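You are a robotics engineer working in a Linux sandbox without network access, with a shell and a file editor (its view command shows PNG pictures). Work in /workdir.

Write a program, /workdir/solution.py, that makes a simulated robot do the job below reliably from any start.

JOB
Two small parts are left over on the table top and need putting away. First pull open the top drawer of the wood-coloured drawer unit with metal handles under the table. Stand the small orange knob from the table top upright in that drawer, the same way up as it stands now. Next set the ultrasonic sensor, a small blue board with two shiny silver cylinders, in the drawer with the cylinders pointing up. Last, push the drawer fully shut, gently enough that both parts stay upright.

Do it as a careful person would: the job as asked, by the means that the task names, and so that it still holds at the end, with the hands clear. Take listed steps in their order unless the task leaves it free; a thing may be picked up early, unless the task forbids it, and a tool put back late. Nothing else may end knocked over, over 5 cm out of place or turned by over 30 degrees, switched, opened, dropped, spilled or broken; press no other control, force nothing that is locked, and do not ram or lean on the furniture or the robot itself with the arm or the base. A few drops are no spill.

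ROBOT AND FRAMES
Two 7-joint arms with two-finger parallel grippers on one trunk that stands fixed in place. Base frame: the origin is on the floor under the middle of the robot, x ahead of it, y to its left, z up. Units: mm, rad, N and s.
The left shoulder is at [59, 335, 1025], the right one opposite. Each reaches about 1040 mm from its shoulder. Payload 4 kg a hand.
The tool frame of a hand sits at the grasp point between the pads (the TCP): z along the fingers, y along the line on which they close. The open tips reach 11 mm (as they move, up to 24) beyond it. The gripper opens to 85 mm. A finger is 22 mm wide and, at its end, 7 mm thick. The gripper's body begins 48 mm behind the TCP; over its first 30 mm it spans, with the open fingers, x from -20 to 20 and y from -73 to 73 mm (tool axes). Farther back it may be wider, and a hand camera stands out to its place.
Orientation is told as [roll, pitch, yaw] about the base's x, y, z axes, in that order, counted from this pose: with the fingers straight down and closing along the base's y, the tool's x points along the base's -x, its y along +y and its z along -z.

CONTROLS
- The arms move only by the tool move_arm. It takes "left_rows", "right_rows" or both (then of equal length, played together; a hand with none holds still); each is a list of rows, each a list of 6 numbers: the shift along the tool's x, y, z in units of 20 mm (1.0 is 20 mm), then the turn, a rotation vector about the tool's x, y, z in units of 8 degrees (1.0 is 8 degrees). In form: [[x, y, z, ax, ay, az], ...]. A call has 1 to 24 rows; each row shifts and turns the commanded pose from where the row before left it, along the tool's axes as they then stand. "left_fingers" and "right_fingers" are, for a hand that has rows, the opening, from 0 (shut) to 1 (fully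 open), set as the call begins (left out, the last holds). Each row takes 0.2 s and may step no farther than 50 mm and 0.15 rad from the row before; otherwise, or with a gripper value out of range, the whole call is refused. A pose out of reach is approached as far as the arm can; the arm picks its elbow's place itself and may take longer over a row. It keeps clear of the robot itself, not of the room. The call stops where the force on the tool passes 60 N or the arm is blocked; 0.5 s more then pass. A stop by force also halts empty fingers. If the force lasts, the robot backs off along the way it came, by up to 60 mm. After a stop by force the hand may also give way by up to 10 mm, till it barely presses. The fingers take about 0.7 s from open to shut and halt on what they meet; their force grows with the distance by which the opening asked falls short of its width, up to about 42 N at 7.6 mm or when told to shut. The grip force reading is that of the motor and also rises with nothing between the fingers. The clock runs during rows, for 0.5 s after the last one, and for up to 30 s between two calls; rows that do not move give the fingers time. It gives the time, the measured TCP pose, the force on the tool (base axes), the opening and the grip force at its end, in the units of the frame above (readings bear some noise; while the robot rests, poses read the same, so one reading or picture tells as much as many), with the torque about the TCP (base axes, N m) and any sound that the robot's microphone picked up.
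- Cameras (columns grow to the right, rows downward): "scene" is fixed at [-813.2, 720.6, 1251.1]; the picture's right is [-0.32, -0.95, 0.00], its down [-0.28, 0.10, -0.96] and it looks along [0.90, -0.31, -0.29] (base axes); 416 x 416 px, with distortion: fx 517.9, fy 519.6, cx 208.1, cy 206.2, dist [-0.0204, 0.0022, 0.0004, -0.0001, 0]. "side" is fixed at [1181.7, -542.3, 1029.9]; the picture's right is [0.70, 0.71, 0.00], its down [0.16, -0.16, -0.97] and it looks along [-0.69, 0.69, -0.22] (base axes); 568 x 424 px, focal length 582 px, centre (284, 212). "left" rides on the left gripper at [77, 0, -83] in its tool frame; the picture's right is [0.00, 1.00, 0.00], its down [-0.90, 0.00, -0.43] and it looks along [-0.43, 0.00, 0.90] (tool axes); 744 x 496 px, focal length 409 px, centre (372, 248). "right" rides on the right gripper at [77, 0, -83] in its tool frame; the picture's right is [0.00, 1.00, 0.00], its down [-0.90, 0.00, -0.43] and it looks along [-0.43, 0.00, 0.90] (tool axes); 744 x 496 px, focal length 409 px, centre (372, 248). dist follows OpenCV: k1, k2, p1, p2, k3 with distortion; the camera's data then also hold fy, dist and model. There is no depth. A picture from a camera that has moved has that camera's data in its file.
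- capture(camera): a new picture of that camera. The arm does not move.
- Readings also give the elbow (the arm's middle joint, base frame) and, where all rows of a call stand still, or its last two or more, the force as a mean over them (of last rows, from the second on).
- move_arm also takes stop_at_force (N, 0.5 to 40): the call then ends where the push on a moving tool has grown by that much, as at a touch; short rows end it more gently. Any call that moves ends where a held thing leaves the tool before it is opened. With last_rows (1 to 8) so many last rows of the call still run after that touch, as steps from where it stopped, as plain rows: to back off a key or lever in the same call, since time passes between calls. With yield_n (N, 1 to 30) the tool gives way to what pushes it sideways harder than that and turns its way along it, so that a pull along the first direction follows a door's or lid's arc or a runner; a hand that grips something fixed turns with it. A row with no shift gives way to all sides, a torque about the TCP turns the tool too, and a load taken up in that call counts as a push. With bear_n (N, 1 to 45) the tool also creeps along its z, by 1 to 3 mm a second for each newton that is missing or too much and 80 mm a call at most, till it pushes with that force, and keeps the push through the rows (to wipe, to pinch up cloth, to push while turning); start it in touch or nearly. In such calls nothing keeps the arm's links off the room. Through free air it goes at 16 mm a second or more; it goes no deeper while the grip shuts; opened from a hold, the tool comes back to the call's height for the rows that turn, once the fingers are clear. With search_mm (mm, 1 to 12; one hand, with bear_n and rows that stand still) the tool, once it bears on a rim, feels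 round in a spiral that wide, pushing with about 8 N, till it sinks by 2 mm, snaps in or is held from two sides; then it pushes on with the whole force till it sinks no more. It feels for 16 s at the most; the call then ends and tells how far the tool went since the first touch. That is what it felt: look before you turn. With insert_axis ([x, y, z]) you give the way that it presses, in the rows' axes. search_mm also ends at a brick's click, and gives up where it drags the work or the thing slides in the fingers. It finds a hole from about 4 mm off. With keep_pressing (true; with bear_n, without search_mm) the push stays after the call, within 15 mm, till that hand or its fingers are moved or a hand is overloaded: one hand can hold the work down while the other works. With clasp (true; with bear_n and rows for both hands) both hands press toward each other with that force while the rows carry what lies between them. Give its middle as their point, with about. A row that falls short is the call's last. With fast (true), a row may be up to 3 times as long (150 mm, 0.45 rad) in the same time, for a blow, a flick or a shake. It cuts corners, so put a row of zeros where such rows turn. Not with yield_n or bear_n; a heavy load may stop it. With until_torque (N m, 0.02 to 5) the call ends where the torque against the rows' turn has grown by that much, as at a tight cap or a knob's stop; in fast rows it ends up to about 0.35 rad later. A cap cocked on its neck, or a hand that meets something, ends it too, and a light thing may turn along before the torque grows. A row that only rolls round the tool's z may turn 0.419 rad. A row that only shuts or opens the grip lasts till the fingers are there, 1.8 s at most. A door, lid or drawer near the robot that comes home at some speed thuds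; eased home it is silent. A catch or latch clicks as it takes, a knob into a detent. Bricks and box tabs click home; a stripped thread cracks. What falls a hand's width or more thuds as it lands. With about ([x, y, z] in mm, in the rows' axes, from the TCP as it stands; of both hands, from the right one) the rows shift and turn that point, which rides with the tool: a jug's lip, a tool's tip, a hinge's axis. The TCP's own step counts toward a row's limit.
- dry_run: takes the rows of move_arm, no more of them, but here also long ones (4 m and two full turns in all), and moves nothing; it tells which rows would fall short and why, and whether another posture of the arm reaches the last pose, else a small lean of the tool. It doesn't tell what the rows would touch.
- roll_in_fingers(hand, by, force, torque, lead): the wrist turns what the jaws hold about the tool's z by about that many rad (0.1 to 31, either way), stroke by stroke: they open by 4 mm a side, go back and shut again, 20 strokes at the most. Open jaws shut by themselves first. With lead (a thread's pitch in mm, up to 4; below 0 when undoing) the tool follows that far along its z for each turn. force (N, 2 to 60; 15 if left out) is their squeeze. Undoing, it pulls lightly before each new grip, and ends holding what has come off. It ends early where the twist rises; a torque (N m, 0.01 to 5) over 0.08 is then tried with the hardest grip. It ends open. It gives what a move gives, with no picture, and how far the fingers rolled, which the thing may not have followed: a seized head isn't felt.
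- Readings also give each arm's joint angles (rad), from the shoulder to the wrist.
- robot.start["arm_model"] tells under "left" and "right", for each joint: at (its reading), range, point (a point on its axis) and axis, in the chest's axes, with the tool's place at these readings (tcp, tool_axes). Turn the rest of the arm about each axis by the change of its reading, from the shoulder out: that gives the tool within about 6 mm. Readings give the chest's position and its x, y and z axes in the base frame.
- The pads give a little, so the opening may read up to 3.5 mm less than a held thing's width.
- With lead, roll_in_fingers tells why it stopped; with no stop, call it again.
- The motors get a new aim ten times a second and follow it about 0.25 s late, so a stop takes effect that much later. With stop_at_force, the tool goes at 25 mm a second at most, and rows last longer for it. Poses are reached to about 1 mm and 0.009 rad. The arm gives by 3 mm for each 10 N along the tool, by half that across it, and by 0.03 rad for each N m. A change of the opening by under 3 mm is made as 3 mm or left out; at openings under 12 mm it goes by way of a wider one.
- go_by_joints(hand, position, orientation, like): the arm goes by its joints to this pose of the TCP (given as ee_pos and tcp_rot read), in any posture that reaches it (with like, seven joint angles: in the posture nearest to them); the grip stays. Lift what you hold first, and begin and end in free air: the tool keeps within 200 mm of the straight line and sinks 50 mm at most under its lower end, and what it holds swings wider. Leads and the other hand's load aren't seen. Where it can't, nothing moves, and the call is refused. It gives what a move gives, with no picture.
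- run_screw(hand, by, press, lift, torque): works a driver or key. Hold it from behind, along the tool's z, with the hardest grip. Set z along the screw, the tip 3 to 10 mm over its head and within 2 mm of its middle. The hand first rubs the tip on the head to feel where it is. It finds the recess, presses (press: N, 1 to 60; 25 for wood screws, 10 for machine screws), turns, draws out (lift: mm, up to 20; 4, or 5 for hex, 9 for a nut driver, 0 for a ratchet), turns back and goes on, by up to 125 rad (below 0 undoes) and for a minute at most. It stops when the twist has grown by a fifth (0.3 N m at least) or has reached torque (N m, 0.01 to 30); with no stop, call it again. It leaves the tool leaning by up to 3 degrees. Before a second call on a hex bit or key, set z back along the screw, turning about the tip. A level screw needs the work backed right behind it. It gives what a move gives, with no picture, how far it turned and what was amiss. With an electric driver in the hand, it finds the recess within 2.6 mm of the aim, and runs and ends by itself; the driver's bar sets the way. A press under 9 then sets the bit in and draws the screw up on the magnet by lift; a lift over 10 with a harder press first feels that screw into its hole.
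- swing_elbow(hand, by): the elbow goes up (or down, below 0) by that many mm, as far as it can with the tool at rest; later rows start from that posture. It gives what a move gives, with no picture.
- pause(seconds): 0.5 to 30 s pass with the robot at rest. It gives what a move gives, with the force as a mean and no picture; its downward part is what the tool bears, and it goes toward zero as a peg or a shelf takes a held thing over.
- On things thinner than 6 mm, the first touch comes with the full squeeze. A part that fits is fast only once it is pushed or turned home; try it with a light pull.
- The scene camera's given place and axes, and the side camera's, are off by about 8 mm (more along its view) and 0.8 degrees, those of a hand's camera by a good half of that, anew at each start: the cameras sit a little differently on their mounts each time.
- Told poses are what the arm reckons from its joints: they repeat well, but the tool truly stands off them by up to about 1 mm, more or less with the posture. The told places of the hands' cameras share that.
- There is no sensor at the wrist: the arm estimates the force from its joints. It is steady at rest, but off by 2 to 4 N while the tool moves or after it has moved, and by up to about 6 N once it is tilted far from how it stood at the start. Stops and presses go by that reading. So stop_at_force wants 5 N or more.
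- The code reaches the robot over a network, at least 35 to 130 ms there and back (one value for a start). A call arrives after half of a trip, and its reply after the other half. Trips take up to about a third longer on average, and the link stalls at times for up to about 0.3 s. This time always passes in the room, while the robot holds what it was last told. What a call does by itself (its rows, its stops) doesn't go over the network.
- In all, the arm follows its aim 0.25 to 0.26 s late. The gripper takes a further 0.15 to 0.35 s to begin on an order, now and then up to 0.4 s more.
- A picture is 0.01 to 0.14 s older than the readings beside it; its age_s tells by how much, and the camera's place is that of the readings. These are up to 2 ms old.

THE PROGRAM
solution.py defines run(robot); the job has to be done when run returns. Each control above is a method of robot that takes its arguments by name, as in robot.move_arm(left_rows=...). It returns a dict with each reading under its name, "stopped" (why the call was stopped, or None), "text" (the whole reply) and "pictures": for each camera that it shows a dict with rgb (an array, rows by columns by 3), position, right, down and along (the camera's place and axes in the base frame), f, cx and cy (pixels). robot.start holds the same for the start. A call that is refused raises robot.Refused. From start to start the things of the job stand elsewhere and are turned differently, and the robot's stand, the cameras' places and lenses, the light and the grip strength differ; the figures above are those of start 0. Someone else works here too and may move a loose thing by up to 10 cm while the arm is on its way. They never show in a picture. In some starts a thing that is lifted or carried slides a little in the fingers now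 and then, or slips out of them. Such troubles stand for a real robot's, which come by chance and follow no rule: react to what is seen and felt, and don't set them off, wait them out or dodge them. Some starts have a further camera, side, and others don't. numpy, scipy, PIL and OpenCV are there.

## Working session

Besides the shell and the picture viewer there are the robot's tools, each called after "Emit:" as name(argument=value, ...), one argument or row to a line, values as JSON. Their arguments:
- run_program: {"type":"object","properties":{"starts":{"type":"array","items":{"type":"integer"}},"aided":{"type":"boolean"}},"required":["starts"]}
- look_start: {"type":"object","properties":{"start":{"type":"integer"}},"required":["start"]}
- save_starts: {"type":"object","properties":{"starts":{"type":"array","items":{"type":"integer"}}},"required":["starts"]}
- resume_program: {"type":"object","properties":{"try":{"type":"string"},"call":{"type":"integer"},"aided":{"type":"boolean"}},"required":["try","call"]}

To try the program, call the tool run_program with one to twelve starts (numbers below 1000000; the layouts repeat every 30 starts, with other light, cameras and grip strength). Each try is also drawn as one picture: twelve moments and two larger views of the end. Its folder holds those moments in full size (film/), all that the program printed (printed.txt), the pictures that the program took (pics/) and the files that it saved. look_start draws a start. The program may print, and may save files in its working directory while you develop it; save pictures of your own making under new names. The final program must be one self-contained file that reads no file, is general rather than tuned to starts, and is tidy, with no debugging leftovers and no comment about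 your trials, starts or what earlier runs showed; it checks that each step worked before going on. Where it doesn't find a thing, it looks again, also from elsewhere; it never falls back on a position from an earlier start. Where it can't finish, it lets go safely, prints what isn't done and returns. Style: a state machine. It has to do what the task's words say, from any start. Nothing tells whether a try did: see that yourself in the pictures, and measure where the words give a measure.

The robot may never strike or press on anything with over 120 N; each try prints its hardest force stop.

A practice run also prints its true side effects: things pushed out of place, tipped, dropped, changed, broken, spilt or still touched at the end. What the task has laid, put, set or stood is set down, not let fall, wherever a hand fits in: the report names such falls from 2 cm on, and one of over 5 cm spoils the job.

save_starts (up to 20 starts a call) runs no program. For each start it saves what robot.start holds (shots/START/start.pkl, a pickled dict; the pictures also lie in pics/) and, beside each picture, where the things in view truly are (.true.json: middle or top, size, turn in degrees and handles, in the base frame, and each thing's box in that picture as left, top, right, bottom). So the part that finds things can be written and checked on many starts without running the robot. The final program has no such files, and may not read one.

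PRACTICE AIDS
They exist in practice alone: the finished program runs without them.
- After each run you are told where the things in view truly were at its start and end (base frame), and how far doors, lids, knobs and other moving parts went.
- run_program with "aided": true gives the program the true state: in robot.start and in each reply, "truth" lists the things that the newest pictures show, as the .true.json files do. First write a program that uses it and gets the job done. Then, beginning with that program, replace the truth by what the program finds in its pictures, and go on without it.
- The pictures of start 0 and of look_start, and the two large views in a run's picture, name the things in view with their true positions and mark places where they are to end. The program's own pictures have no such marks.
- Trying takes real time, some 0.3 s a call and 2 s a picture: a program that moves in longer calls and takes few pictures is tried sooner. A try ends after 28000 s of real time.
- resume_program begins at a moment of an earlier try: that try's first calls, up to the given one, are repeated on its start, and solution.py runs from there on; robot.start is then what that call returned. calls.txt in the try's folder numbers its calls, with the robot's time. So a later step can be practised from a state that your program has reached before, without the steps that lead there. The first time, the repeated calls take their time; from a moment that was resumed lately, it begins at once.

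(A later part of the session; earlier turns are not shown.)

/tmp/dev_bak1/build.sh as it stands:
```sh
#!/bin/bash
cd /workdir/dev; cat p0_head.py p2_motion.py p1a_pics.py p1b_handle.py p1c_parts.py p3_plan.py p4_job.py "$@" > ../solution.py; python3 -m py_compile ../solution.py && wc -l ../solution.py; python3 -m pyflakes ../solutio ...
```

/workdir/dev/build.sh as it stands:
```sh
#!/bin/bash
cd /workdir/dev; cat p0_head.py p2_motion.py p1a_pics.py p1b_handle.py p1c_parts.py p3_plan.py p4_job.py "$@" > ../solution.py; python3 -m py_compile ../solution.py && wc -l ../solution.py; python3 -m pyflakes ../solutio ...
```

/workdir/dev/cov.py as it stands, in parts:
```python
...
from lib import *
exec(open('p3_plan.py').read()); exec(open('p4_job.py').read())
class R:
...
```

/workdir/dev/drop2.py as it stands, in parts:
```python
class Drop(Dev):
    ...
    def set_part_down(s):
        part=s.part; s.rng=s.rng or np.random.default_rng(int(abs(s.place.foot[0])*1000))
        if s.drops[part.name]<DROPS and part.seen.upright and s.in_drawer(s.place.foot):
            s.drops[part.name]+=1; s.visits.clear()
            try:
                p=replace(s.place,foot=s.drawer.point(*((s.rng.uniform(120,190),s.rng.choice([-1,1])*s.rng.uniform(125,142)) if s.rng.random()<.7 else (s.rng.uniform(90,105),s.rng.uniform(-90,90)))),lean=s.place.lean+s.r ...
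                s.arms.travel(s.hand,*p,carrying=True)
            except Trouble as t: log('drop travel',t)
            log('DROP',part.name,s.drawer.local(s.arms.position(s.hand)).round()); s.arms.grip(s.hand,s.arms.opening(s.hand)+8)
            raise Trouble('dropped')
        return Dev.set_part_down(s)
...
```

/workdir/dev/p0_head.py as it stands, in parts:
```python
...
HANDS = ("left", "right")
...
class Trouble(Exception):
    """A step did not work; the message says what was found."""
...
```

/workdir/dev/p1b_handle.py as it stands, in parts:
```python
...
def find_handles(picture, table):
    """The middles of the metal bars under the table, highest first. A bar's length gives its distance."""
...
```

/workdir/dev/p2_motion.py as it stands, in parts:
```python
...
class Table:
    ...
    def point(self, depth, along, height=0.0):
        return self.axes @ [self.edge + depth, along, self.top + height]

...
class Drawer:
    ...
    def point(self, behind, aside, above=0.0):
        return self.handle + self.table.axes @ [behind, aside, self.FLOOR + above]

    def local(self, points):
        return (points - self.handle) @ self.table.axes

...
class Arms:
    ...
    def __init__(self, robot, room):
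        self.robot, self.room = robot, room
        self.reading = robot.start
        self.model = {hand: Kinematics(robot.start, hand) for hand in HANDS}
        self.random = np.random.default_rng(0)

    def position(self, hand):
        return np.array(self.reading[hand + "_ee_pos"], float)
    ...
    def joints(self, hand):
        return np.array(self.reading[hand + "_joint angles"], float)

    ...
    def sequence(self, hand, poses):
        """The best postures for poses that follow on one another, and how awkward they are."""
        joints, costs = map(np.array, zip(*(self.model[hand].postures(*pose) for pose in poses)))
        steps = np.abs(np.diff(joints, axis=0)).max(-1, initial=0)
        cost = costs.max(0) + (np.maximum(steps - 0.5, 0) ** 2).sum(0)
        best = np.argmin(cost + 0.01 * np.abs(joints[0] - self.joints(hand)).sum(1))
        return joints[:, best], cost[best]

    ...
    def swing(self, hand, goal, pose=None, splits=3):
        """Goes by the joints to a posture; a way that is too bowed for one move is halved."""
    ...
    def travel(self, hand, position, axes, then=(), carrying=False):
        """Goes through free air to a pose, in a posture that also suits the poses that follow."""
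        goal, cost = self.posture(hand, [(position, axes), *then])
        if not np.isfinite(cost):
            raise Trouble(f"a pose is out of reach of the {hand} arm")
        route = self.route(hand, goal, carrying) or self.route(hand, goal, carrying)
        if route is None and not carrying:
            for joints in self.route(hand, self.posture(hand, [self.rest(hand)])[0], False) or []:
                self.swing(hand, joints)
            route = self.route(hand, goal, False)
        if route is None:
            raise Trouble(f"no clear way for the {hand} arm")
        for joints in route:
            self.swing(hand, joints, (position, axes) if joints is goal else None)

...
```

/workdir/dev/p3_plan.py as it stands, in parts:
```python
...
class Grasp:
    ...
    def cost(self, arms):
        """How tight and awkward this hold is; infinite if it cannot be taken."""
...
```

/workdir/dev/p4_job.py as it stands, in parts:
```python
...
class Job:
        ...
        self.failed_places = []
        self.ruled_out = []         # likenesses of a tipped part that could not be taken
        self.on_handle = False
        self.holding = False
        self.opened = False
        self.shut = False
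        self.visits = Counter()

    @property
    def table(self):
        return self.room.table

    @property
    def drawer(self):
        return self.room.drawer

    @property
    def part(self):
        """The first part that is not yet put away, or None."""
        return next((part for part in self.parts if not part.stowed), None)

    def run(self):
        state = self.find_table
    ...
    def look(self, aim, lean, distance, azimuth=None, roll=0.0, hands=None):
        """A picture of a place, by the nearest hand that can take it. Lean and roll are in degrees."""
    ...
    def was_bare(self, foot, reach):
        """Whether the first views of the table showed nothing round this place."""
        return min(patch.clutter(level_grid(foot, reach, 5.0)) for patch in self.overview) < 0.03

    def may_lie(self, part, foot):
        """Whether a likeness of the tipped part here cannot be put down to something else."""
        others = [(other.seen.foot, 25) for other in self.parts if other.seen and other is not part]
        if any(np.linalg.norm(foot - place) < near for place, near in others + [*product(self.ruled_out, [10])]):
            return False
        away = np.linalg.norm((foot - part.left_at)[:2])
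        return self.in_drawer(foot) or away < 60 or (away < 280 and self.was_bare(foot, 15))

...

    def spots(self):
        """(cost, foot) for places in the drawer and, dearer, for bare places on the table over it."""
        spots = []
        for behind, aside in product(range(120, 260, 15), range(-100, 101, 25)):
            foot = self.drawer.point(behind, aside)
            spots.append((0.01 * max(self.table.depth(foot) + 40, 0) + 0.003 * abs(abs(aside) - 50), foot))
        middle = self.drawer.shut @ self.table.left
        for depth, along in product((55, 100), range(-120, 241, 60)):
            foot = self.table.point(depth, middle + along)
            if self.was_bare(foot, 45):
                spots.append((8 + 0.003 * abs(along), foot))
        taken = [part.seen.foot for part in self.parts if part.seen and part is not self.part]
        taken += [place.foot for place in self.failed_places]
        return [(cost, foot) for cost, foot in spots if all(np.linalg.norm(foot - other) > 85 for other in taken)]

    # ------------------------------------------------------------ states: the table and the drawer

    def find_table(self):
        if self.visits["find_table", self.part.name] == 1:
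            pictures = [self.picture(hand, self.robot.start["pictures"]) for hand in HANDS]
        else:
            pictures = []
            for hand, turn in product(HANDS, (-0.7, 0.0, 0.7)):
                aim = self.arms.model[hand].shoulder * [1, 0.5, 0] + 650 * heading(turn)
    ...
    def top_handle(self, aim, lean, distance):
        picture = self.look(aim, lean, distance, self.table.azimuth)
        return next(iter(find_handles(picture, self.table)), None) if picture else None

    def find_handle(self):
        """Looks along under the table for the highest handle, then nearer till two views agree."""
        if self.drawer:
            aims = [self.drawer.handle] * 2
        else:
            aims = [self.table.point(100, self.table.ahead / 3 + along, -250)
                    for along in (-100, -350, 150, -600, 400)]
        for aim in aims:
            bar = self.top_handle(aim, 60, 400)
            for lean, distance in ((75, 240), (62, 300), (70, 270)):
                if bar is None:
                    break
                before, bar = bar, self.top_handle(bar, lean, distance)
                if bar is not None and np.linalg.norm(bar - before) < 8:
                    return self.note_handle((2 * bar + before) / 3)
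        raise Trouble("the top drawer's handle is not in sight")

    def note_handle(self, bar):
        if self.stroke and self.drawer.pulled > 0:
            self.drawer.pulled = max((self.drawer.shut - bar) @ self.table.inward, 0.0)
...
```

```bash
cd /workdir; for s in 72 89 95; do echo == $s; grep -E "FAULT|!!" runs/018_start$s/log.txt | sed 's/; the commanded pose.*//' | cut -c1-110 | uniq -c | head -48; done; awk '/FAULT pull/{f=1} f' runs/018_start95/log.txt | sed -E "s/ F \[[^]]*\]//" | grep -v cpu | cut -c1-140 | head -30
```

```text
== 72
      1 FAULT table
      1 !! find_table: injected
      1 FAULT measure
      1 !! measure_table: injected
      1 FAULT handle0
      1 !! open_drawer: the fingers met something on their way to the handle
      1 FAULT pull
      1 !! open_drawer: injected
      1 FAULT takeknob
      1 !! take_part: the fingers closed to 0 mm, which is not the knob
      1 !! approach_part: the knob is not seen where it was
      1 FAULT setknob
      1 !! set_part_down: injected
      1 FAULT takesensor
      1 FAULT setsensor
      1 !! set_part_down: injected
      2 !! carry_part: stopped (right hand): the held thing left the tool
      1 FAULT handle1
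      1 FAULT push
      1 !! shut_drawer: stopped in row 9 (right hand): the held thing left the tool
      1 FAULT check
      1 !! check_drawer: injected
      1 !! The job is done.
== 89
      1 FAULT table
      1 !! find_table: injected
      1 FAULT measure
      1 !! measure_table: injected
      1 FAULT handle0
      1 !! open_drawer: the fingers met something on their way to the handle
      1 FAULT pull
      1 !! open_drawer: injected
      1 !! find_handle: the top drawer's handle is not in sight
      1 FAULT takeknob
      1 !! take_part: the fingers closed to 0 mm, which is not the knob
      1 FAULT setknob
      1 !! set_part_down: injected
      1 FAULT takesensor
      1 !! take_part: the fingers closed to 0 mm, which is not the sensor
      1 FAULT setsensor
      1 !! set_part_down: injected
      1 FAULT handle1
      1 FAULT push
      1 !! shut_drawer: injected
      1 !! recover: the left hand fell short of its aim
      1 FAULT check
      1 !! check_drawer: injected
      1 !! The job is done.
== 95
      1 FAULT table
      1 !! find_table: injected
      1 FAULT measure
      1 !! measure_table: injected
      1 FAULT handle0
      1 !! open_drawer: the fingers met something on their way to the handle
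      1 FAULT pull
      1 !! open_drawer: injected
     17 !! find_handle: it found no way there; nothing moved
      1 !! Not done: opening the drawer, putting the knob away, putting the sensor away, shutting the drawer.
FAULT pull
   52 mo r 137.1 [475.1, -70.7, 515.0] op 11.1 25.3 q [0.75, 1.52, -0.15, 1.9, -0.71, -1.02, -1.67] dq   
!! open_drawer: injected
STATE recover 
   53 mo r 139.5 [475.1, -70.7, 515.0] op 30.0 0.1 q [0.75, 1.52, -0.15, 1.9, -0.71, -1.02, -1.67] dq   
   54 mo r 141.1 [427.1, -69.0, 566.6] op 30.0 0.0 q [0.82, 1.42, -0.21, 2.08, -0.79, -1.11, -1.72] dq   
STATE find_handle (759.0, 0.11, np.float64(571.4), ['left', 'right'])
   55 go r 145.7 [316.9, -70.8, 762.2] op 30.0 0.0 q [1.59, 0.99, 0.11, 2.46, -1.25, -0.86, -0.41] dq 0.01  
   56 mo r 147.7 [317.1, -70.9, 762.1] op 69.9 0.0 q [1.59, 0.99, 0.11, 2.46, -1.25, -0.86, -0.41] dq   
   pic 16
   bar [747.5 250.1 553.1]
   58 go r 151.7 [499.1, -131.2, 821.0] op 69.9 0.1 q [0.43, 0.54, 0.04, 2.13, -0.64, 0.09, -0.18] dq 0.02  
   59 go r 155.4 [365.1, -587.5, 1045.0] op 69.9 0.0 q [-0.65, 0.09, 0.06, 1.79, -0.01, 1.06, 0.01] dq 0.06  
   60 go l 161.4 [333.2, 523.7, 510.3] op 85.3 0.1 q [-0.07, 1.41, 0.26, 2.06, -0.32, -0.27, -0.31] dq 0.03  
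   61 go l 166.5 [613.0, 250.2, 573.9] op 85.3 0.0 q [0.65, 2.03, 0.27, 1.56, -0.79, -1.77, -0.5] dq 0.01  
   pic 17
   bar None
   63 go l 172.3 [360.1, 378.7, 360.0] op 85.3 0.0 q [0.83, 2.0, 0.33, 1.87, -0.37, -0.66, -0.94] dq 0.06  
   REFUSED go_by_joints it found no way there; nothing moved [316.9248647790459, -70.68566491444626, 762.0640301829783] [2.137850308080063, 
   64 go l 174.8 [437.8, 120.0, 529.9] op 85.3 0.0 q [1.48, 1.6, 0.62, 1.95, -0.13, -0.23, -1.35] dq 0.04  
   REFUSED go_by_joints it found no way there; nothing moved [316.9248647790459, -70.68566491444626, 762.0640301829783] [2.137850308080063, 
   REFUSED go_by_joints it found no way there; nothing moved [394.26265646949327, 5.643521480708365, 645.0009836437865] [1.8079251540400314,
   65 go l 176.2 [420.9, 59.1, 589.8] op 85.3 0.1 q [1.64, 1.48, 0.69, 1.98, -0.17, -0.11, -1.34] dq 0.13  
   REFUSED go_by_joints it found no way there; nothing moved [394.26265646949327, 5.643521480708365, 645.0009836437865] [1.8079251540400314,
!! find_handle: it found no way there; nothing moved
STATE recover 
STATE find_handle (759.0, 0.11, np.float64(571.4), ['left', 'right'])
   REFUSED go_by_joints it found no way there; nothing moved [316.9248647790459, -70.68566491444626, 762.0640301829783] [2.137850308080063, 
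   REFUSED go_by_joints it found no way there; nothing moved [374.407093102302, -15.50646349346981, 675.1205840016885] [1.8874251540400315, 
   66 go l 177.5 [398.4, 19.6, 635.8] op 85.3 0.0 q [1.76, 1.4, 0.75, 2.0, -0.2, -0.03, -1.34] dq 0.13  
```

```bash
cd /workdir; awk '/FAULT takesensor/{f=1} f' runs/018_start72/log.txt | grep -E "STATE (appr|set|find)|spot|!!|FAULT" | sed 's/; the commanded pose.*//' | cut -c1-110 | head -90
```

```text
FAULT takesensor
FAULT setsensor
!! set_part_down: injected
STATE set_part_down ('right', [775.0, -122.0, 760.0], 16, 50, 43, 'gap', 31)
STATE find_part 
   spot sensor [ 775. -122.  760.] ([771.7, -124.1, 759.5], 0.84, -164, 'upright', 0)
STATE approach_part ('right', [772.0, -124.0, 760.0], 16, 25, 43, 'gap', 31)
   spot sensor [ 772. -124.  760.] ([771.5, -124.1, 759.5], 0.86, 15, 'upright', 0)
   spot sensor [ 771. -124.  760.] ([772.0, -124.9, 759.5], 0.7, 16, 'upright', 0)
STATE set_part_down ('right', [775.0, -122.0, 760.0], 16, 25, 43, 'gap', 31)
STATE find_part 
   spot sensor [ 775. -122.  760.] ([773.0, -124.4, 759.5], 0.84, 17, 'upright', 0)
STATE approach_part ('right', [773.0, -124.0, 760.0], 17, 25, 43, 'gap', 31)
   spot sensor [ 773. -124.  760.] ([773.0, -124.1, 759.5], 0.86, 16, 'upright', 0)
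   spot sensor [ 773. -124.  760.] ([773.0, -124.9, 759.5], 0.71, 16, 'upright', 0)
STATE set_part_down ('right', [775.0, -122.0, 760.0], 16, 25, 43, 'gap', 31)
STATE find_part 
   spot sensor [ 775. -122.  760.] ([774.0, -122.9, 759.5], 0.85, -163, 'upright', 0)
STATE approach_part ('right', [774.0, -123.0, 760.0], 17, 25, 43, 'gap', 31)
   spot sensor [ 774. -123.  760.] ([774.2, -122.4, 759.5], 0.88, 17, 'upright', 0)
   spot sensor [ 774. -122.  760.] ([774.7, -122.6, 759.5], 0.69, 16, 'upright', 0)
STATE set_part_down ('right', [775.0, -122.0, 760.0], 16, 25, 43, 'gap', 31)
STATE find_part 
   spot sensor [ 775. -122.  760.] ([774.0, -123.1, 759.5], 0.85, 20, 'upright', 0)
STATE approach_part ('right', [774.0, -123.0, 760.0], 20, 25, 43, 'gap', 31)
   spot sensor [ 774. -123.  760.] ([774.0, -123.4, 759.5], 0.88, -162, 'upright', 0)
   spot sensor [ 774. -123.  760.] ([774.5, -123.4, 759.5], 0.71, 18, 'upright', 0)
STATE set_part_down ('right', [775.0, -122.0, 760.0], 16, 25, 43, 'gap', 31)
STATE find_part 
   spot sensor [ 775. -122.  760.] ([774.7, -122.4, 759.5], 0.84, -164, 'upright', 0)
STATE approach_part ('right', [775.0, -122.0, 760.0], 16, 25, 43, 'gap', 31)
   spot sensor [ 775. -122.  760.] ([774.2, -122.4, 759.5], 0.87, -164, 'upright', 0)
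   spot sensor [ 774. -122.  760.] ([774.7, -122.9, 759.5], 0.71, 16, 'upright', 0)
STATE set_part_down ('right', [775.0, -122.0, 760.0], 16, 25, 43, 'gap', 31)
STATE find_part 
   spot sensor [ 775. -122.  760.] ([773.5, -122.9, 759.5], 0.85, -165, 'upright', 0)
STATE approach_part ('right', [773.0, -123.0, 760.0], 15, 25, 43, 'gap', 31)
   spot sensor [ 773. -123.  760.] ([773.2, -122.9, 759.5], 0.87, 15, 'upright', 0)
   spot sensor [ 773. -123.  760.] ([773.5, -123.1, 759.5], 0.7, -165, 'upright', 0)
STATE set_part_down ('right', [775.0, -122.0, 760.0], 16, 25, 43, 'gap', 31)
STATE find_part 
   spot sensor [ 775. -122.  760.] ([773.5, -123.4, 759.5], 0.85, 19, 'upright', 0)
STATE approach_part ('right', [773.0, -123.0, 760.0], 19, 25, 43, 'gap', 31)
   spot sensor [ 773. -123.  760.] ([773.5, -123.6, 759.5], 0.87, -162, 'upright', 0)
   spot sensor [ 773. -124.  760.] ([774.0, -123.6, 759.5], 0.73, 18, 'upright', 0)
STATE set_part_down ('right', [775.0, -122.0, 760.0], 16, 25, 43, 'gap', 31)
STATE find_part 
   spot sensor [ 775. -122.  760.] ([773.7, -123.1, 759.5], 0.85, -162, 'upright', 0)
STATE approach_part ('right', [774.0, -123.0, 760.0], 18, 25, 43, 'gap', 31)
   spot sensor [ 774. -123.  760.] ([773.2, -122.9, 759.5], 0.87, -162, 'upright', 0)
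   spot sensor [ 773. -123.  760.] ([774.0, -123.1, 759.5], 0.7, 17, 'upright', 0)
STATE set_part_down ('right', [775.0, -122.0, 760.0], 16, 25, 43, 'gap', 31)
STATE find_part 
   spot sensor [ 775. -122.  760.] ([775.5, -123.4, 759.5], 0.85, 17, 'upright', 0)
STATE approach_part ('right', [775.0, -123.0, 760.0], 17, 25, 43, 'gap', 31)
   spot sensor [ 775. -123.  760.] ([775.5, -123.1, 759.5], 0.86, 18, 'upright', 0)
   spot sensor [ 775. -123.  760.] ([776.2, -123.4, 759.5], 0.67, 17, 'upright', 0)
STATE set_part_down ('right', [775.0, -122.0, 760.0], 16, 25, 43, 'gap', 31)
STATE find_part 
   spot sensor [ 775. -122.  760.] ([773.5, -123.4, 759.5], 0.85, 17, 'upright', 0)
STATE approach_part ('right', [773.0, -123.0, 760.0], 17, 25, 43, 'gap', 31)
   spot sensor [ 773. -123.  760.] ([773.2, -123.6, 759.5], 0.86, -163, 'upright', 0)
   spot sensor [ 773. -124.  760.] ([773.7, -123.4, 759.5], 0.72, 16, 'upright', 0)
STATE set_part_down ('right', [775.0, -122.0, 760.0], 16, 25, 43, 'gap', 31)
STATE find_part 
   spot sensor [ 775. -122.  760.] ([773.0, -121.9, 759.5], 0.86, -163, 'upright', 0)
STATE approach_part ('right', [773.0, -122.0, 760.0], 17, 25, 43, 'gap', 31)
   spot sensor [ 773. -122.  760.] ([772.7, -121.9, 759.5], 0.87, -163, 'upright', 0)
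   spot sensor [ 773. -122.  760.] ([773.2, -121.9, 759.5], 0.72, 16, 'upright', 0)
!! carry_part: stopped (right hand): the held thing left the tool
STATE find_part 
   spot sensor [ 767. -124.  760.] ([750.4, -168.0, 759.5], 0.8, -101, 'upright', 0)
STATE approach_part ('right', [750.0, -168.0, 760.0], -11, 5, 18, 'gap', 31)
   spot sensor [ 750. -168.  760.] ([749.6, -168.0, 759.5], 0.85, 79, 'upright', 0)
   spot sensor [ 750. -168.  760.] ([749.8, -168.0, 759.5], 0.81, 79, 'upright', 0)
!! carry_part: stopped (right hand): the held thing left the tool
STATE find_part 
   spot sensor [ 748. -168.  760.] ([759.2, -153.0, 759.5], 0.86, 94, 'upright', 0)
STATE approach_part ('right', [759.0, -153.0, 760.0], 4, 5, 18, 'gap', 31)
   spot sensor [ 759. -153.  760.] ([759.2, -152.8, 759.5], 0.86, -85, 'upright', 0)
   spot sensor [ 759. -153.  760.] ([759.2, -153.0, 759.5], 0.8, -85, 'upright', 0)
STATE set_part_down ('right', [595.0, -221.0, 490.0], -8, 5, 18, 'gap', 12)
   spot knob [655. -73. 490.] ([655.1, -74.0, 490.3], 0.66, 0, 'upright', 0)
   spot sensor [ 595. -221.  490.] ([596.0, -220.2, 490.3], 0.87, -99, 'upright', 0)
FAULT handle1
FAULT push
!! shut_drawer: stopped in row 9 (right hand): the held thing left the tool
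STATE find_handle (759.5, -0.3, np.float64(720.8), ['left', 'right'])
FAULT check
!! check_drawer: injected
```

```bash
cd /workdir/dev; python3 - <<'E'
def sub(f,a,b,n=1):
    s=open(f).read(); assert s.count(a)==n,(f,a,s.count(a)); open(f,'w').write(s.replace(a,b))
s=open('p4_job.py').read()
a=s.index('    def spots(self):'); b=s.index('    # ------------------------------------------------------------ states: the table')
s=s[:a]+'''    def spots(self):
        """(cost, foot) for places in the drawer and, dearer, for bare places on the table over it."""
        seen, spots = self.part.seen, []
        for behind, aside in product(range(120, 260, 15), range(-100, 101, 25)):
            foot = self.drawer.point(behind, aside)
            spots.append((0.01 * max(self.table.depth(foot) + 40, 0) + 0.003 * abs(abs(aside) - 50), foot))
        middle = self.drawer.shut @ self.table.left
        for depth, along in product((55, 100), range(-120, 241, 60)):
            foot = self.table.point(depth, middle + along)
            if self.was_bare(foot, 45) and not (seen.upright and np.linalg.norm(foot - seen.foot) < 50):
                spots.append(((20 if seen.upright else 8) + 0.003 * abs(along), foot))
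        for other in self.other_parts(self.part) + [place.foot for place in self.failed_places]:
            gaps = [np.linalg.norm(foot - other) for _, foot in spots]
            spots = [(cost + 0.15 * max(90 - gap, 0), foot) for (cost, foot), gap in zip(spots, gaps) if gap > 65]
        return spots

'''+s[b:]
open('p4_job.py','w').write(s)
sub('p4_job.py','''    def may_lie(self, part, foot):
        """Whether a likeness of the tipped part here cannot be put down to something else."""
        others = [(other.seen.foot, 25) for other in self.parts if other.seen and other is not part]
        if any(np.linalg.norm(foot - place) < near for place, near in others + [*product(self.ruled_out, [10])]):
            return False
''','''    def other_parts(self, part):
        return [other.seen.foot for other in self.parts if other.seen and other is not part]

    def may_lie(self, part, foot):
        """Whether a likeness of the tipped part here cannot be put down to something else."""
        for places, near in ((self.other_parts(part), 25), (self.ruled_out, 10)):
            if any(np.linalg.norm(foot - place) < near for place in places):
                return False
''')
sub('p4_job.py','''        picture = self.look(aim, lean, distance, self.table.azimuth)
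        return next(iter(find_handles(picture, self.table)), None) if picture else None
''','''        picture = self.look(aim, lean, distance, self.table.azimuth)
        bars = find_handles(picture, self.table) if picture else []
        if self.drawer_moved:
            bars = [bar for bar in bars if np.linalg.norm(self.drawer.local(bar)[1:]) < 40]
        return next(iter(bars), None)
''')
sub('p4_job.py','''        if self.drawer:
            aims = [self.drawer.handle] * 2
''','''        if self.drawer_moved:
            aims = [self.drawer.handle]
''')
sub('p4_job.py','''        raise Trouble("the top drawer's handle is not in sight")

    def note_handle(self, bar):
        if self.stroke and self.drawer.pulled > 0:''','''        if self.drawer_moved:
            return self.note_handle(self.drawer.handle)
        raise Trouble("the top drawer's handle is not in sight")

    def note_handle(self, bar):
        if self.drawer_moved:''')
sub('p4_job.py','''    @property
    def part(self):''','''    @property
    def drawer_moved(self):
        """Whether the drawer has come along with the hand, so that its line of travel is known."""
        return self.opened or bool(self.drawer and self.drawer.pulled > 15)

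    @property
    def part(self):''')
sub('p2_motion.py','''        self.random = np.random.default_rng(0)
''','''        self.random = np.random.default_rng(0)
        self.barred = {hand: [] for hand in HANDS}      # postures that the arm could not be brought to
''')
sub('p2_motion.py','''        best = np.argmin(cost + 0.01''','''        for barred in self.barred[hand]:
            cost[np.abs(joints[0] - barred).max(1) < 0.25] += 5
        best = np.argmin(cost + 0.01''')
sub('p2_motion.py','''        route = self.route(hand, goal, carrying) or self.route(hand, goal, carrying)
''','''        self.barred[hand].append(goal)
        route = self.route(hand, goal, carrying) or self.route(hand, goal, carrying)
''')
E
grep -n "def travel" -A22 p2_motion.py
```

```text
332:    def travel(self, hand, position, axes, then=(), carrying=False):
333-        """Goes through free air to a pose, in a posture that also suits the poses that follow."""
334-        goal, cost = self.posture(hand, [(position, axes), *then])
335-        if not np.isfinite(cost):
336-            raise Trouble(f"a pose is out of reach of the {hand} arm")
337-        self.barred[hand].append(goal)
338-        route = self.route(hand, goal, carrying) or self.route(hand, goal, carrying)
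339-        if route is None and not carrying:
340-            for joints in self.route(hand, self.posture(hand, [self.rest(hand)])[0], False) or []:
341-                self.swing(hand, joints)
342-            route = self.route(hand, goal, False)
343-        if route is None:
344-            raise Trouble(f"no clear way for the {hand} arm")
345-        for joints in route:
346-            self.swing(hand, joints, (position, axes) if joints is goal else None)
347-
348-    def viewpoint(self, hand, aim, azimuth, lean, roll, distance):
349-        """A pose that points the camera at a place as nearly in the way asked as can be, or None."""
350-        best = (np.inf, None)
351-        for turn, tilt, scale in product((0, -0.3, 0.3, -0.6, 0.6), (0, -0.15, 0.15, -0.3, 0.3, -0.5, 0.5),
352-                                         (1, 0.85, 1.15, 0.7)):
353-            cost = 3 * turn ** 2 + 8 * tilt ** 2 + 6 * (scale - 1) ** 2
354-            if cost < best[0]:
```

```bash
cd /workdir/dev; python3 - <<'E'
def sub(f,a,b,n=1):
    s=open(f).read(); assert s.count(a)==n,(f,a,s.count(a)); open(f,'w').write(s.replace(a,b))
sub('p2_motion.py','''        self.barred[hand].append(goal)
        route = self.route(hand, goal, carrying) or''','''        route = self.route(hand, goal, carrying) or''')
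sub('p2_motion.py','''        if route is None:
            raise Trouble(f"no clear way for the {hand} arm")
        for joints in route:
            self.swing(hand, joints, (position, axes) if joints is goal else None)
''','''        if route is None:
            self.barred[hand].append(goal)
            raise Trouble(f"no clear way for the {hand} arm")
        try:
            for joints in route:
                self.swing(hand, joints, (position, axes) if joints is goal else None)
        except self.robot.Refused:
            self.barred[hand].append(goal)
            raise
''')
E
./build.sh spy.py fault.py;  awk 'length>118{print FILENAME": "FNR": "length}' p*.py
```

```text
1600 ../solution.py
```

Emit:
run_program(
  starts=[72,95,97],
  aided=true,
)

```text
start 72: the program ran to its end; ended at 512 s after 198 calls; force stops 0; side effects: none; picture: runs/019_start72/film.png
truly, at the start (base frame, mm): top pedestal drawer middle [1053.0, -120.0, 503.0], slid to 0.0 (shut 0.0, open 455.0); spare knob middle [823.0, -182.0, 767.0], turned 48.0 degrees; ultrasonic sensor middle [770.0, 152.0, 768.0], turned 77.0 degrees; sponge middle [810.0, -410.0, 776.0]; pliers middle [868.0, -268.0, 768.0], turned -20.0 degrees; kitchen scale tare button middle [904.0, -455.0, 779.0], slid to -0.0 (shut 0.0, open 2.0)
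truly, at the end (base frame, mm): top pedestal drawer middle [1053.0, -120.0, 503.0], slid to 0.1 (shut 0.0, open 455.0); spare knob middle [1006.0, -172.0, 498.0], turned 91.0 degrees; ultrasonic sensor middle [1070.0, -220.0, 498.0], turned -52.0 degrees
truly, parts that move: top pedestal drawer slides from 0 (shut) to 455 (open) mm: 0 at the start, 0 to 337.7 on the way, 0.1 at the end; kitchen scale tare button slides from 0 (shut) to 2 (open) mm: -0 at the start, -0 to -0 on the way, -0 at the end; test key slides from 0 (shut) to 3 (open) mm: -0 at the start, -0 to -0 on the way, -0 at the end; run key slides from 0 (shut) to 3 (open) mm: -0 at the start, -0 to -0 on the way, -0 at the end; speed dial turns from -120 (shut) to 120 (open) degrees: -120 at the start, -120 to -120 on the way, -120 at the end; servo dial turns from -120 (shut) to 120 (open) degrees: -120 at the start, -120 to -120 on the way, -120 at the end; solder wire turns from 0 (shut) to 70 (open) degrees: 0 at the start, 0 to 0 on the way, 0 at the end; solder wire turns from 0 (shut) to 70 (open) degrees: 0 at the start, 0 to 0 on the way, 0 at the end

start 95: the program ran to its end; ended at 476 s after 190 calls; force stops 0; side effects: none; picture: runs/019_start95/film.png
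truly, at the start (base frame, mm): top pedestal drawer middle [903.0, -70.0, 503.0], slid to 0.0 (shut 0.0, open 455.0); spare knob middle [817.0, 77.0, 767.0], turned -175.0 degrees; ultrasonic sensor middle [674.0, -36.0, 768.0], turned 46.0 degrees; pliers middle [718.0, -218.0, 768.0], turned -20.0 degrees; sponge middle [660.0, -360.0, 776.0]
truly, at the end (base frame, mm): top pedestal drawer middle [903.0, -70.0, 503.0], slid to 0.1 (shut 0.0, open 455.0); spare knob middle [829.0, -19.0, 498.0], turned 148.0 degrees; ultrasonic sensor middle [904.0, -68.0, 498.0], turned -35.0 degrees
truly, parts that move: top pedestal drawer slides from 0 (shut) to 455 (open) mm: 0 at the start, 0 to 297.7 on the way, 0.1 at the end; kitchen scale tare button slides from 0 (shut) to 2 (open) mm: -0 at the start, -0 to -0 on the way, -0 at the end; run key slides from 0 (shut) to 3 (open) mm: -0 at the start, -0 to -0 on the way, -0 at the end; fume fan switch turns from 11 (shut) to -11 (open) degrees: 11 at the start, 11 to 11 on the way, 11 at the end; fan rotor turns from 0 (shut) to 360 (open) degrees: 0 at the start, 0 to 0 on the way, 0 at the end; solder wire turns from 0 (shut) to 70 (open) degrees: 0 at the start, 0 to 0 on the way, 0 at the end; middle pedestal drawer slides from 0 (shut) to 455 (open) mm: 0 at the start, 0 to 0 on the way, 0 at the end; bottom pedestal drawer slides from 0 (shut) to 455 (open) mm: 0 at the start, 0 to 0 on the way, 0 at the end

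start 97: the program ran to its end; ended at 515 s after 214 calls; force stops 0; side effects: none; picture: runs/019_start97/film.png
truly, at the start (base frame, mm): top pedestal drawer middle [971.0, 236.0, 503.0], slid to 0.0 (shut 0.0, open 455.0); spare knob middle [707.0, 303.0, 767.0], turned -159.0 degrees; ultrasonic sensor middle [661.0, 108.0, 768.0], turned -26.0 degrees; steel parts dish middle [767.0, 435.0, 781.0], turned -45.0 degrees; test key middle [636.0, 574.0, 783.0], slid to -0.0 (shut 0.0, open 3.0); cross screwdriver middle [710.0, 562.0, 775.0], turned 41.0 degrees; cell tester middle [631.0, 606.0, 776.0], turned -45.0 degrees
truly, at the end (base frame, mm): top pedestal drawer middle [971.0, 236.0, 503.0], slid to 0.1 (shut 0.0, open 455.0); spare knob middle [892.0, 229.0, 498.0], turned -178.0 degrees; ultrasonic sensor middle [984.0, 243.0, 498.0], turned -42.0 degrees; battery clip middle [479.0, 709.0, 763.0], turned -50.0 degrees; battery lead middle [451.0, 731.0, 762.0]; 9 volt battery middle [412.0, 799.0, 768.0], turned -45.0 degrees; AA battery middle [382.0, 824.0, 767.0], turned 45.0 degrees; test key middle [636.0, 574.0, 783.0], slid to -0.0 (shut 0.0, open 3.0); cell tester middle [631.0, 606.0, 776.0], turned -45.0 degrees; battery holder middle [311.0, 895.0, 767.0], turned -45.0 degrees; cross screwdriver middle [710.0, 562.0, 775.0], turned 41.0 degrees; robot wheel middle [624.0, 821.0, 773.0], turned -45.0 degrees
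truly, parts that move: top pedestal drawer slides from 0 (shut) to 455 (open) mm: 0 at the start, 0 to 339.7 on the way, 0.1 at the end; test key slides from 0 (shut) to 3 (open) mm: -0 at the start, -0 to -0 on the way, -0 at the end; servo dial turns from -120 (shut) to 120 (open) degrees: -120 at the start, -120 to -120 on the way, -120 at the end; sprung contact slides from 0 (shut) to 3 (open) mm: 0 at the start, 0 to 0 on the way, 0 at the end; ribbon end turns from 0 (shut) to 75 (open) degrees: -0 at the start, -0 to -0 on the way, -0 at the end; ribbon end turns from 0 (shut) to 75 (open) degrees: -0 at the start, -0 to -0 on the way, -0 at the end; ribbon span turns from 0 (shut) to 75 (open) degrees: -0.8 at the start, -0.8 to -0.8 on the way, -0.8 at the end; ribbon span turns from 0 (shut) to 75 (open) degrees: -0.7 at the start, -0.7 to -0.7 on the way, -0.7 at the end
```

```bash
cd /workdir; for s in 72 95 97; do echo == $s; grep -E "FAULT|!!" runs/019_start$s/log.txt | grep -v injected | sed 's/; the commanded pose.*//' | cut -c1-110 | uniq -c | head -48; done
```

```text
== 72
      1 FAULT table
      1 FAULT measure
      1 FAULT handle0
      1 !! open_drawer: the fingers met something on their way to the handle
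      1 FAULT pull
      1 FAULT takeknob
      1 !! take_part: the fingers closed to 0 mm, which is not the knob
      1 !! approach_part: the knob is not seen where it was
      1 FAULT setknob
      1 !! approach_part: the sensor is not seen where it was
      1 FAULT takesensor
      1 FAULT setsensor
      1 FAULT handle1
      1 FAULT push
      1 !! recover: the right hand fell short of its aim
      1 FAULT check
      1 !! The job is done.
== 95
      1 FAULT table
      1 FAULT measure
      1 FAULT handle0
      1 !! open_drawer: the fingers met something on their way to the handle
      1 FAULT pull
      1 FAULT takeknob
      1 !! take_part: the fingers closed to 0 mm, which is not the knob
      1 FAULT setknob
      1 FAULT takesensor
      1 !! take_part: the fingers closed to 0 mm, which is not the sensor
      1 FAULT setsensor
      1 FAULT handle1
      1 FAULT push
      1 FAULT check
      1 !! The job is done.
== 97
      1 FAULT table
      1 FAULT measure
      1 FAULT handle0
      1 !! open_drawer: the fingers met something on their way to the handle
      1 FAULT pull
      1 FAULT takeknob
      1 !! take_part: the fingers closed to 0 mm, which is not the knob
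      1 !! carry_part: stopped (left hand): the held thing left the tool
      1 FAULT setknob
      1 !! set_part_down: stopped in row 8 (left hand): the held thing left the tool
      1 FAULT takesensor
      1 FAULT setsensor
      1 FAULT handle1
      1 FAULT push
      1 !! recover: the right hand fell short of its aim
      1 FAULT check
      1 !! The job is done.
```

```bash
cd /workdir/dev; sed -i 's/^DROPS=2/DROPS=3/; s/if s.rng.random()<.7/if s.rng.random()<.4/; s/(s.rng.uniform(90,105),s.rng.uniform(-90,90))/(s.rng.uniform(100,200),s.rng.uniform(-90,90))/; s/uniform(120,220)/uniform(150,300)/' drop2.py; ./build.sh spy.py drop2.py
```

```text
1594 ../solution.py
```

Emit:
run_program(
  starts=[32,46,50,53,55,57],
  aided=true,
)

```text
start 32: the program ran to its end; ended at 577 s after 198 calls; force stops 0; side effects: range sensor was dropped, not set down; spare knob was dropped, not set down; picture: runs/020_start32/film.png
truly, at the start (base frame, mm): top pedestal drawer middle [1003.0, -220.0, 503.0], slid to 0.0 (shut 0.0, open 455.0); spare knob middle [692.0, -191.0, 767.0], turned -56.0 degrees; ultrasonic sensor middle [872.0, -14.0, 768.0], turned 118.0 degrees; sponge middle [760.0, -510.0, 776.0]; pliers middle [818.0, -368.0, 768.0], turned -20.0 degrees; kitchen scale tare button middle [854.0, -555.0, 779.0], slid to -0.0 (shut 0.0, open 2.0)
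truly, at the end (base frame, mm): top pedestal drawer middle [1003.0, -220.0, 503.0], slid to 0.0 (shut 0.0, open 455.0); spare knob middle [944.0, -274.0, 498.0], turned 159.0 degrees; ultrasonic sensor middle [941.0, -176.0, 498.0], turned -103.0 degrees
truly, parts that move: top pedestal drawer slides from 0 (shut) to 455 (open) mm: 0 at the start, 0 to 340 on the way, 0 at the end; kitchen scale tare button slides from 0 (shut) to 2 (open) mm: -0 at the start, -0 to -0 on the way, -0 at the end; sprung contact slides from 0 (shut) to 3 (open) mm: 0 at the start, 0 to 0 on the way, 0 at the end; test key slides from 0 (shut) to 3 (open) mm: -0 at the start, -0 to -0 on the way, -0 at the end; ribbon span turns from 0 (shut) to 75 (open) degrees: 0.7 at the start, 0.7 to 0.7 on the way, 0.7 at the end; ribbon span turns from 0 (shut) to 75 (open) degrees: 0.7 at the start, 0.7 to 0.7 on the way, 0.7 at the end; solder wire turns from 0 (shut) to 70 (open) degrees: 0 at the start, 0 to 0 on the way, 0 at the end; solder wire turns from 0 (shut) to 70 (open) degrees: 0 at the start, 0 to 0 on the way, 0 at the end

start 46: the program ran to its end; ended at 691 s after 181 calls; force stops 0; side effects: range sensor tipped; range sensor was dropped, not set down; spare knob was dropped, not set down; ultrasonic sensor was let fall 21 cm into its place; picture: runs/020_start46/film.png
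truly, at the start (base frame, mm): top pedestal drawer middle [1053.0, -170.0, 503.0], slid to 0.0 (shut 0.0, open 455.0); spare knob middle [834.0, 127.0, 767.0], turned 162.0 degrees; ultrasonic sensor middle [886.0, -209.0, 768.0], turned 107.0 degrees; sponge middle [810.0, -460.0, 776.0]; pliers middle [868.0, -318.0, 768.0], turned -20.0 degrees; kitchen scale tare button middle [904.0, -505.0, 779.0], slid to -0.0 (shut 0.0, open 2.0)
truly, at the end (base frame, mm): top pedestal drawer middle [714.0, -170.0, 503.0], slid to 338.6 (shut 0.0, open 455.0); spare knob middle [685.0, -120.0, 498.0], turned 81.0 degrees; top pedestal drawer inside top [774.0, -170.0, 490.0], turned -90.0 degrees; ultrasonic sensor middle [556.0, -34.0, 498.0], turned 179.0 degrees
truly, parts that move: top pedestal drawer slides from 0 (shut) to 455 (open) mm: 0 at the start, 0 to 338.9 on the way, 338.6 at the end; kitchen scale tare button slides from 0 (shut) to 2 (open) mm: -0 at the start, -0 to -0 on the way, -0 at the end; test key slides from 0 (shut) to 3 (open) mm: -0 at the start, -0 to -0 on the way, -0 at the end; sprung contact slides from 0 (shut) to 3 (open) mm: 0 at the start, 0 to 0 on the way, 0 at the end; solder wire turns from 0 (shut) to 70 (open) degrees: 0 at the start, 0 to 0 on the way, 0 at the end; solder wire turns from 0 (shut) to 70 (open) degrees: 0 at the start, 0 to 0 on the way, 0 at the end; middle pedestal drawer slides from 0 (shut) to 455 (open) mm: 0 at the start, 0 to 0 on the way, 0 at the end; speed dial turns from -120 (shut) to 120 (open) degrees: -120 at the start, -120 to -120 on the way, -120 at the end

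start 50: the program ran to its end; ended at 743 s after 191 calls; force stops 0; side effects: range sensor tipped; range sensor was dropped, not set down; ultrasonic sensor was let fall 25 cm into its place; picture: runs/020_start50/film.png
truly, at the start (base frame, mm): top pedestal drawer middle [1003.0, -170.0, 503.0], slid to 0.0 (shut 0.0, open 455.0); spare knob middle [873.0, 97.0, 767.0], turned 158.0 degrees; ultrasonic sensor middle [776.0, -108.0, 768.0], turned -27.0 degrees; sponge middle [760.0, -460.0, 776.0]; pliers middle [818.0, -318.0, 768.0], turned -20.0 degrees
truly, at the end (base frame, mm): top pedestal drawer middle [664.0, -170.0, 503.0], slid to 338.7 (shut 0.0, open 455.0); spare knob middle [617.0, -119.0, 498.0], turned 42.0 degrees; top pedestal drawer inside top [724.0, -170.0, 490.0], turned -90.0 degrees; ultrasonic sensor middle [514.0, -28.0, 504.0], turned 96.0 degrees
truly, parts that move: top pedestal drawer slides from 0 (shut) to 455 (open) mm: 0 at the start, 0 to 339.2 on the way, 338.7 at the end; test key slides from 0 (shut) to 3 (open) mm: -0 at the start, -0 to -0 on the way, -0 at the end; sprung contact slides from 0 (shut) to 3 (open) mm: 0 at the start, 0 to 0 on the way, 0 at the end; servo dial turns from -120 (shut) to 120 (open) degrees: -120 at the start, -120 to -120 on the way, -120 at the end; kitchen scale tare button slides from 0 (shut) to 2 (open) mm: -0 at the start, -0 to -0 on the way, -0 at the end; solder wire turns from 0 (shut) to 70 (open) degrees: 0 at the start, 0 to 0 on the way, 0 at the end; solder wire turns from 0 (shut) to 70 (open) degrees: 0 at the start, 0 to 0 on the way, 0 at the end; middle pedestal drawer slides from 0 (shut) to 455 (open) mm: 0 at the start, 0 to 0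 on the way, 0 at the end

start 53: the program ran to its end; ended at 610 s after 218 calls; force stops 0; side effects: spare knob was dropped, not set down; range sensor was dropped, not set down; picture: runs/020_start53/film.png
truly, at the start (base frame, mm): top pedestal drawer middle [1003.0, -120.0, 503.0], slid to 0.0 (shut 0.0, open 455.0); spare knob middle [844.0, 156.0, 767.0], turned -121.0 degrees; ultrasonic sensor middle [771.0, 115.0, 768.0], turned -62.0 degrees; pliers middle [818.0, -267.0, 768.0], turned -20.0 degrees; sponge middle [760.0, -410.0, 776.0]
truly, at the end (base frame, mm): top pedestal drawer middle [1003.0, -120.0, 503.0], slid to 0.0 (shut 0.0, open 455.0); spare knob middle [929.0, -197.0, 498.0], turned -129.0 degrees; ultrasonic sensor middle [893.0, -19.0, 498.0], turned 121.0 degrees
truly, parts that move: top pedestal drawer slides from 0 (shut) to 455 (open) mm: 0 at the start, 0 to 337.5 on the way, 0 at the end; test key slides from 0 (shut) to 3 (open) mm: -0 at the start, -0 to -0 on the way, -0 at the end; sprung contact slides from 0 (shut) to 3 (open) mm: 0 at the start, 0 to 0 on the way, 0 at the end; ribbon end turns from 0 (shut) to 75 (open) degrees: -0 at the start, -0 to -0 on the way, -0 at the end; kitchen scale tare button slides from 0 (shut) to 2 (open) mm: -0 at the start, -0 to -0 on the way, -0 at the end; solder wire turns from 0 (shut) to 70 (open) degrees: 0 at the start, 0 to 0 on the way, 0 at the end; middle pedestal drawer slides from 0 (shut) to 455 (open) mm: 0 at the start, 0 to 0 on the way, 0 at the end; bottom pedestal drawer slides from 0 (shut) to 455 (open) mm: 0 at the start, 0 to 0 on the way, 0 at the end

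start 55: the program ran to its end; ended at 1577 s after 540 calls; force stops 0; side effects: range sensor was dropped, not set down; spare knob was dropped, not set down; picture: runs/020_start55/film.png
truly, at the start (base frame, mm): top pedestal drawer middle [1003.0, -170.0, 503.0], slid to 0.0 (shut 0.0, open 455.0); spare knob middle [769.0, -21.0, 767.0], turned -3.0 degrees; ultrasonic sensor middle [820.0, -201.0, 768.0], turned 122.0 degrees; sponge middle [760.0, -460.0, 776.0]; pliers middle [818.0, -317.0, 768.0], turned -20.0 degrees
truly, at the end (base frame, mm): top pedestal drawer middle [1003.0, -170.0, 503.0], slid to 0.0 (shut 0.0, open 455.0); spare knob middle [955.0, -98.0, 498.0], turned 85.0 degrees; ultrasonic sensor middle [848.0, -262.0, 498.0], turned -144.0 degrees
truly, parts that move: top pedestal drawer slides from 0 (shut) to 455 (open) mm: 0 at the start, 0 to 339.6 on the way, 0 at the end; test key slides from 0 (shut) to 3 (open) mm: -0 at the start, -0 to -0 on the way, -0 at the end; sprung contact slides from 0 (shut) to 3 (open) mm: 0 at the start, 0 to 0 on the way, 0 at the end; kitchen scale tare button slides from 0 (shut) to 2 (open) mm: -0 at the start, -0 to -0 on the way, -0 at the end; solder wire turns from 0 (shut) to 70 (open) degrees: 0 at the start, 0 to 0 on the way, 0 at the end; solder wire turns from 0 (shut) to 70 (open) degrees: 0 at the start, 0 to 0 on the way, 0 at the end; middle pedestal drawer slides from 0 (shut) to 455 (open) mm: 0 at the start, 0 to 0 on the way, 0 at the end; fume fan switch turns from 11 (shut) to -11 (open) degrees: 11 at the start, 11 to 11 on the way, 11 at the end

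start 57: the program ran to its end; ended at 685 s after 244 calls; force stops 0; side effects: spare knob was dropped, not set down; range sensor was dropped, not set down; picture: runs/020_start57/film.png
truly, at the start (base frame, mm): top pedestal drawer middle [1003.0, -170.0, 503.0], slid to 0.0 (shut 0.0, open 455.0); spare knob middle [850.0, 154.0, 767.0], turned -19.0 degrees; ultrasonic sensor middle [864.0, -174.0, 768.0], turned -138.0 degrees; sponge middle [760.0, -460.0, 776.0]; pliers middle [818.0, -318.0, 768.0], turned -20.0 degrees; kitchen scale tare button middle [854.0, -505.0, 779.0], slid to -0.0 (shut 0.0, open 2.0); kitchen scale middle [940.0, -450.0, 769.0], turned -90.0 degrees
truly, at the end (base frame, mm): top pedestal drawer middle [1003.0, -170.0, 503.0], slid to 0.0 (shut 0.0, open 455.0); spare knob middle [958.0, -117.0, 498.0], turned 100.0 degrees; ultrasonic sensor middle [962.0, -225.0, 498.0], turned 34.0 degrees
truly, parts that move: top pedestal drawer slides from 0 (shut) to 455 (open) mm: 0 at the start, 0 to 338.5 on the way, 0 at the end; kitchen scale tare button slides from 0 (shut) to 2 (open) mm: -0 at the start, -0 to -0 on the way, -0 at the end; test key slides from 0 (shut) to 3 (open) mm: -0 at the start, -0 to -0 on the way, -0 at the end; sprung contact slides from 0 (shut) to 3 (open) mm: 0 at the start, 0 to 0 on the way, 0 at the end; servo dial turns from -120 (shut) to 120 (open) degrees: -120 at the start, -120 to -120 on the way, -120 at the end; solder wire turns from 0 (shut) to 70 (open) degrees: 0 at the start, 0 to 0 on the way, 0 at the end; solder wire turns from 0 (shut) to 70 (open) degrees: 0 at the start, 0 to 0 on the way, 0 at the end; middle pedestal drawer slides from 0 (shut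) to 455 (open) mm: 0 at the start, 0 to 0 on the way, 0 at the end
```

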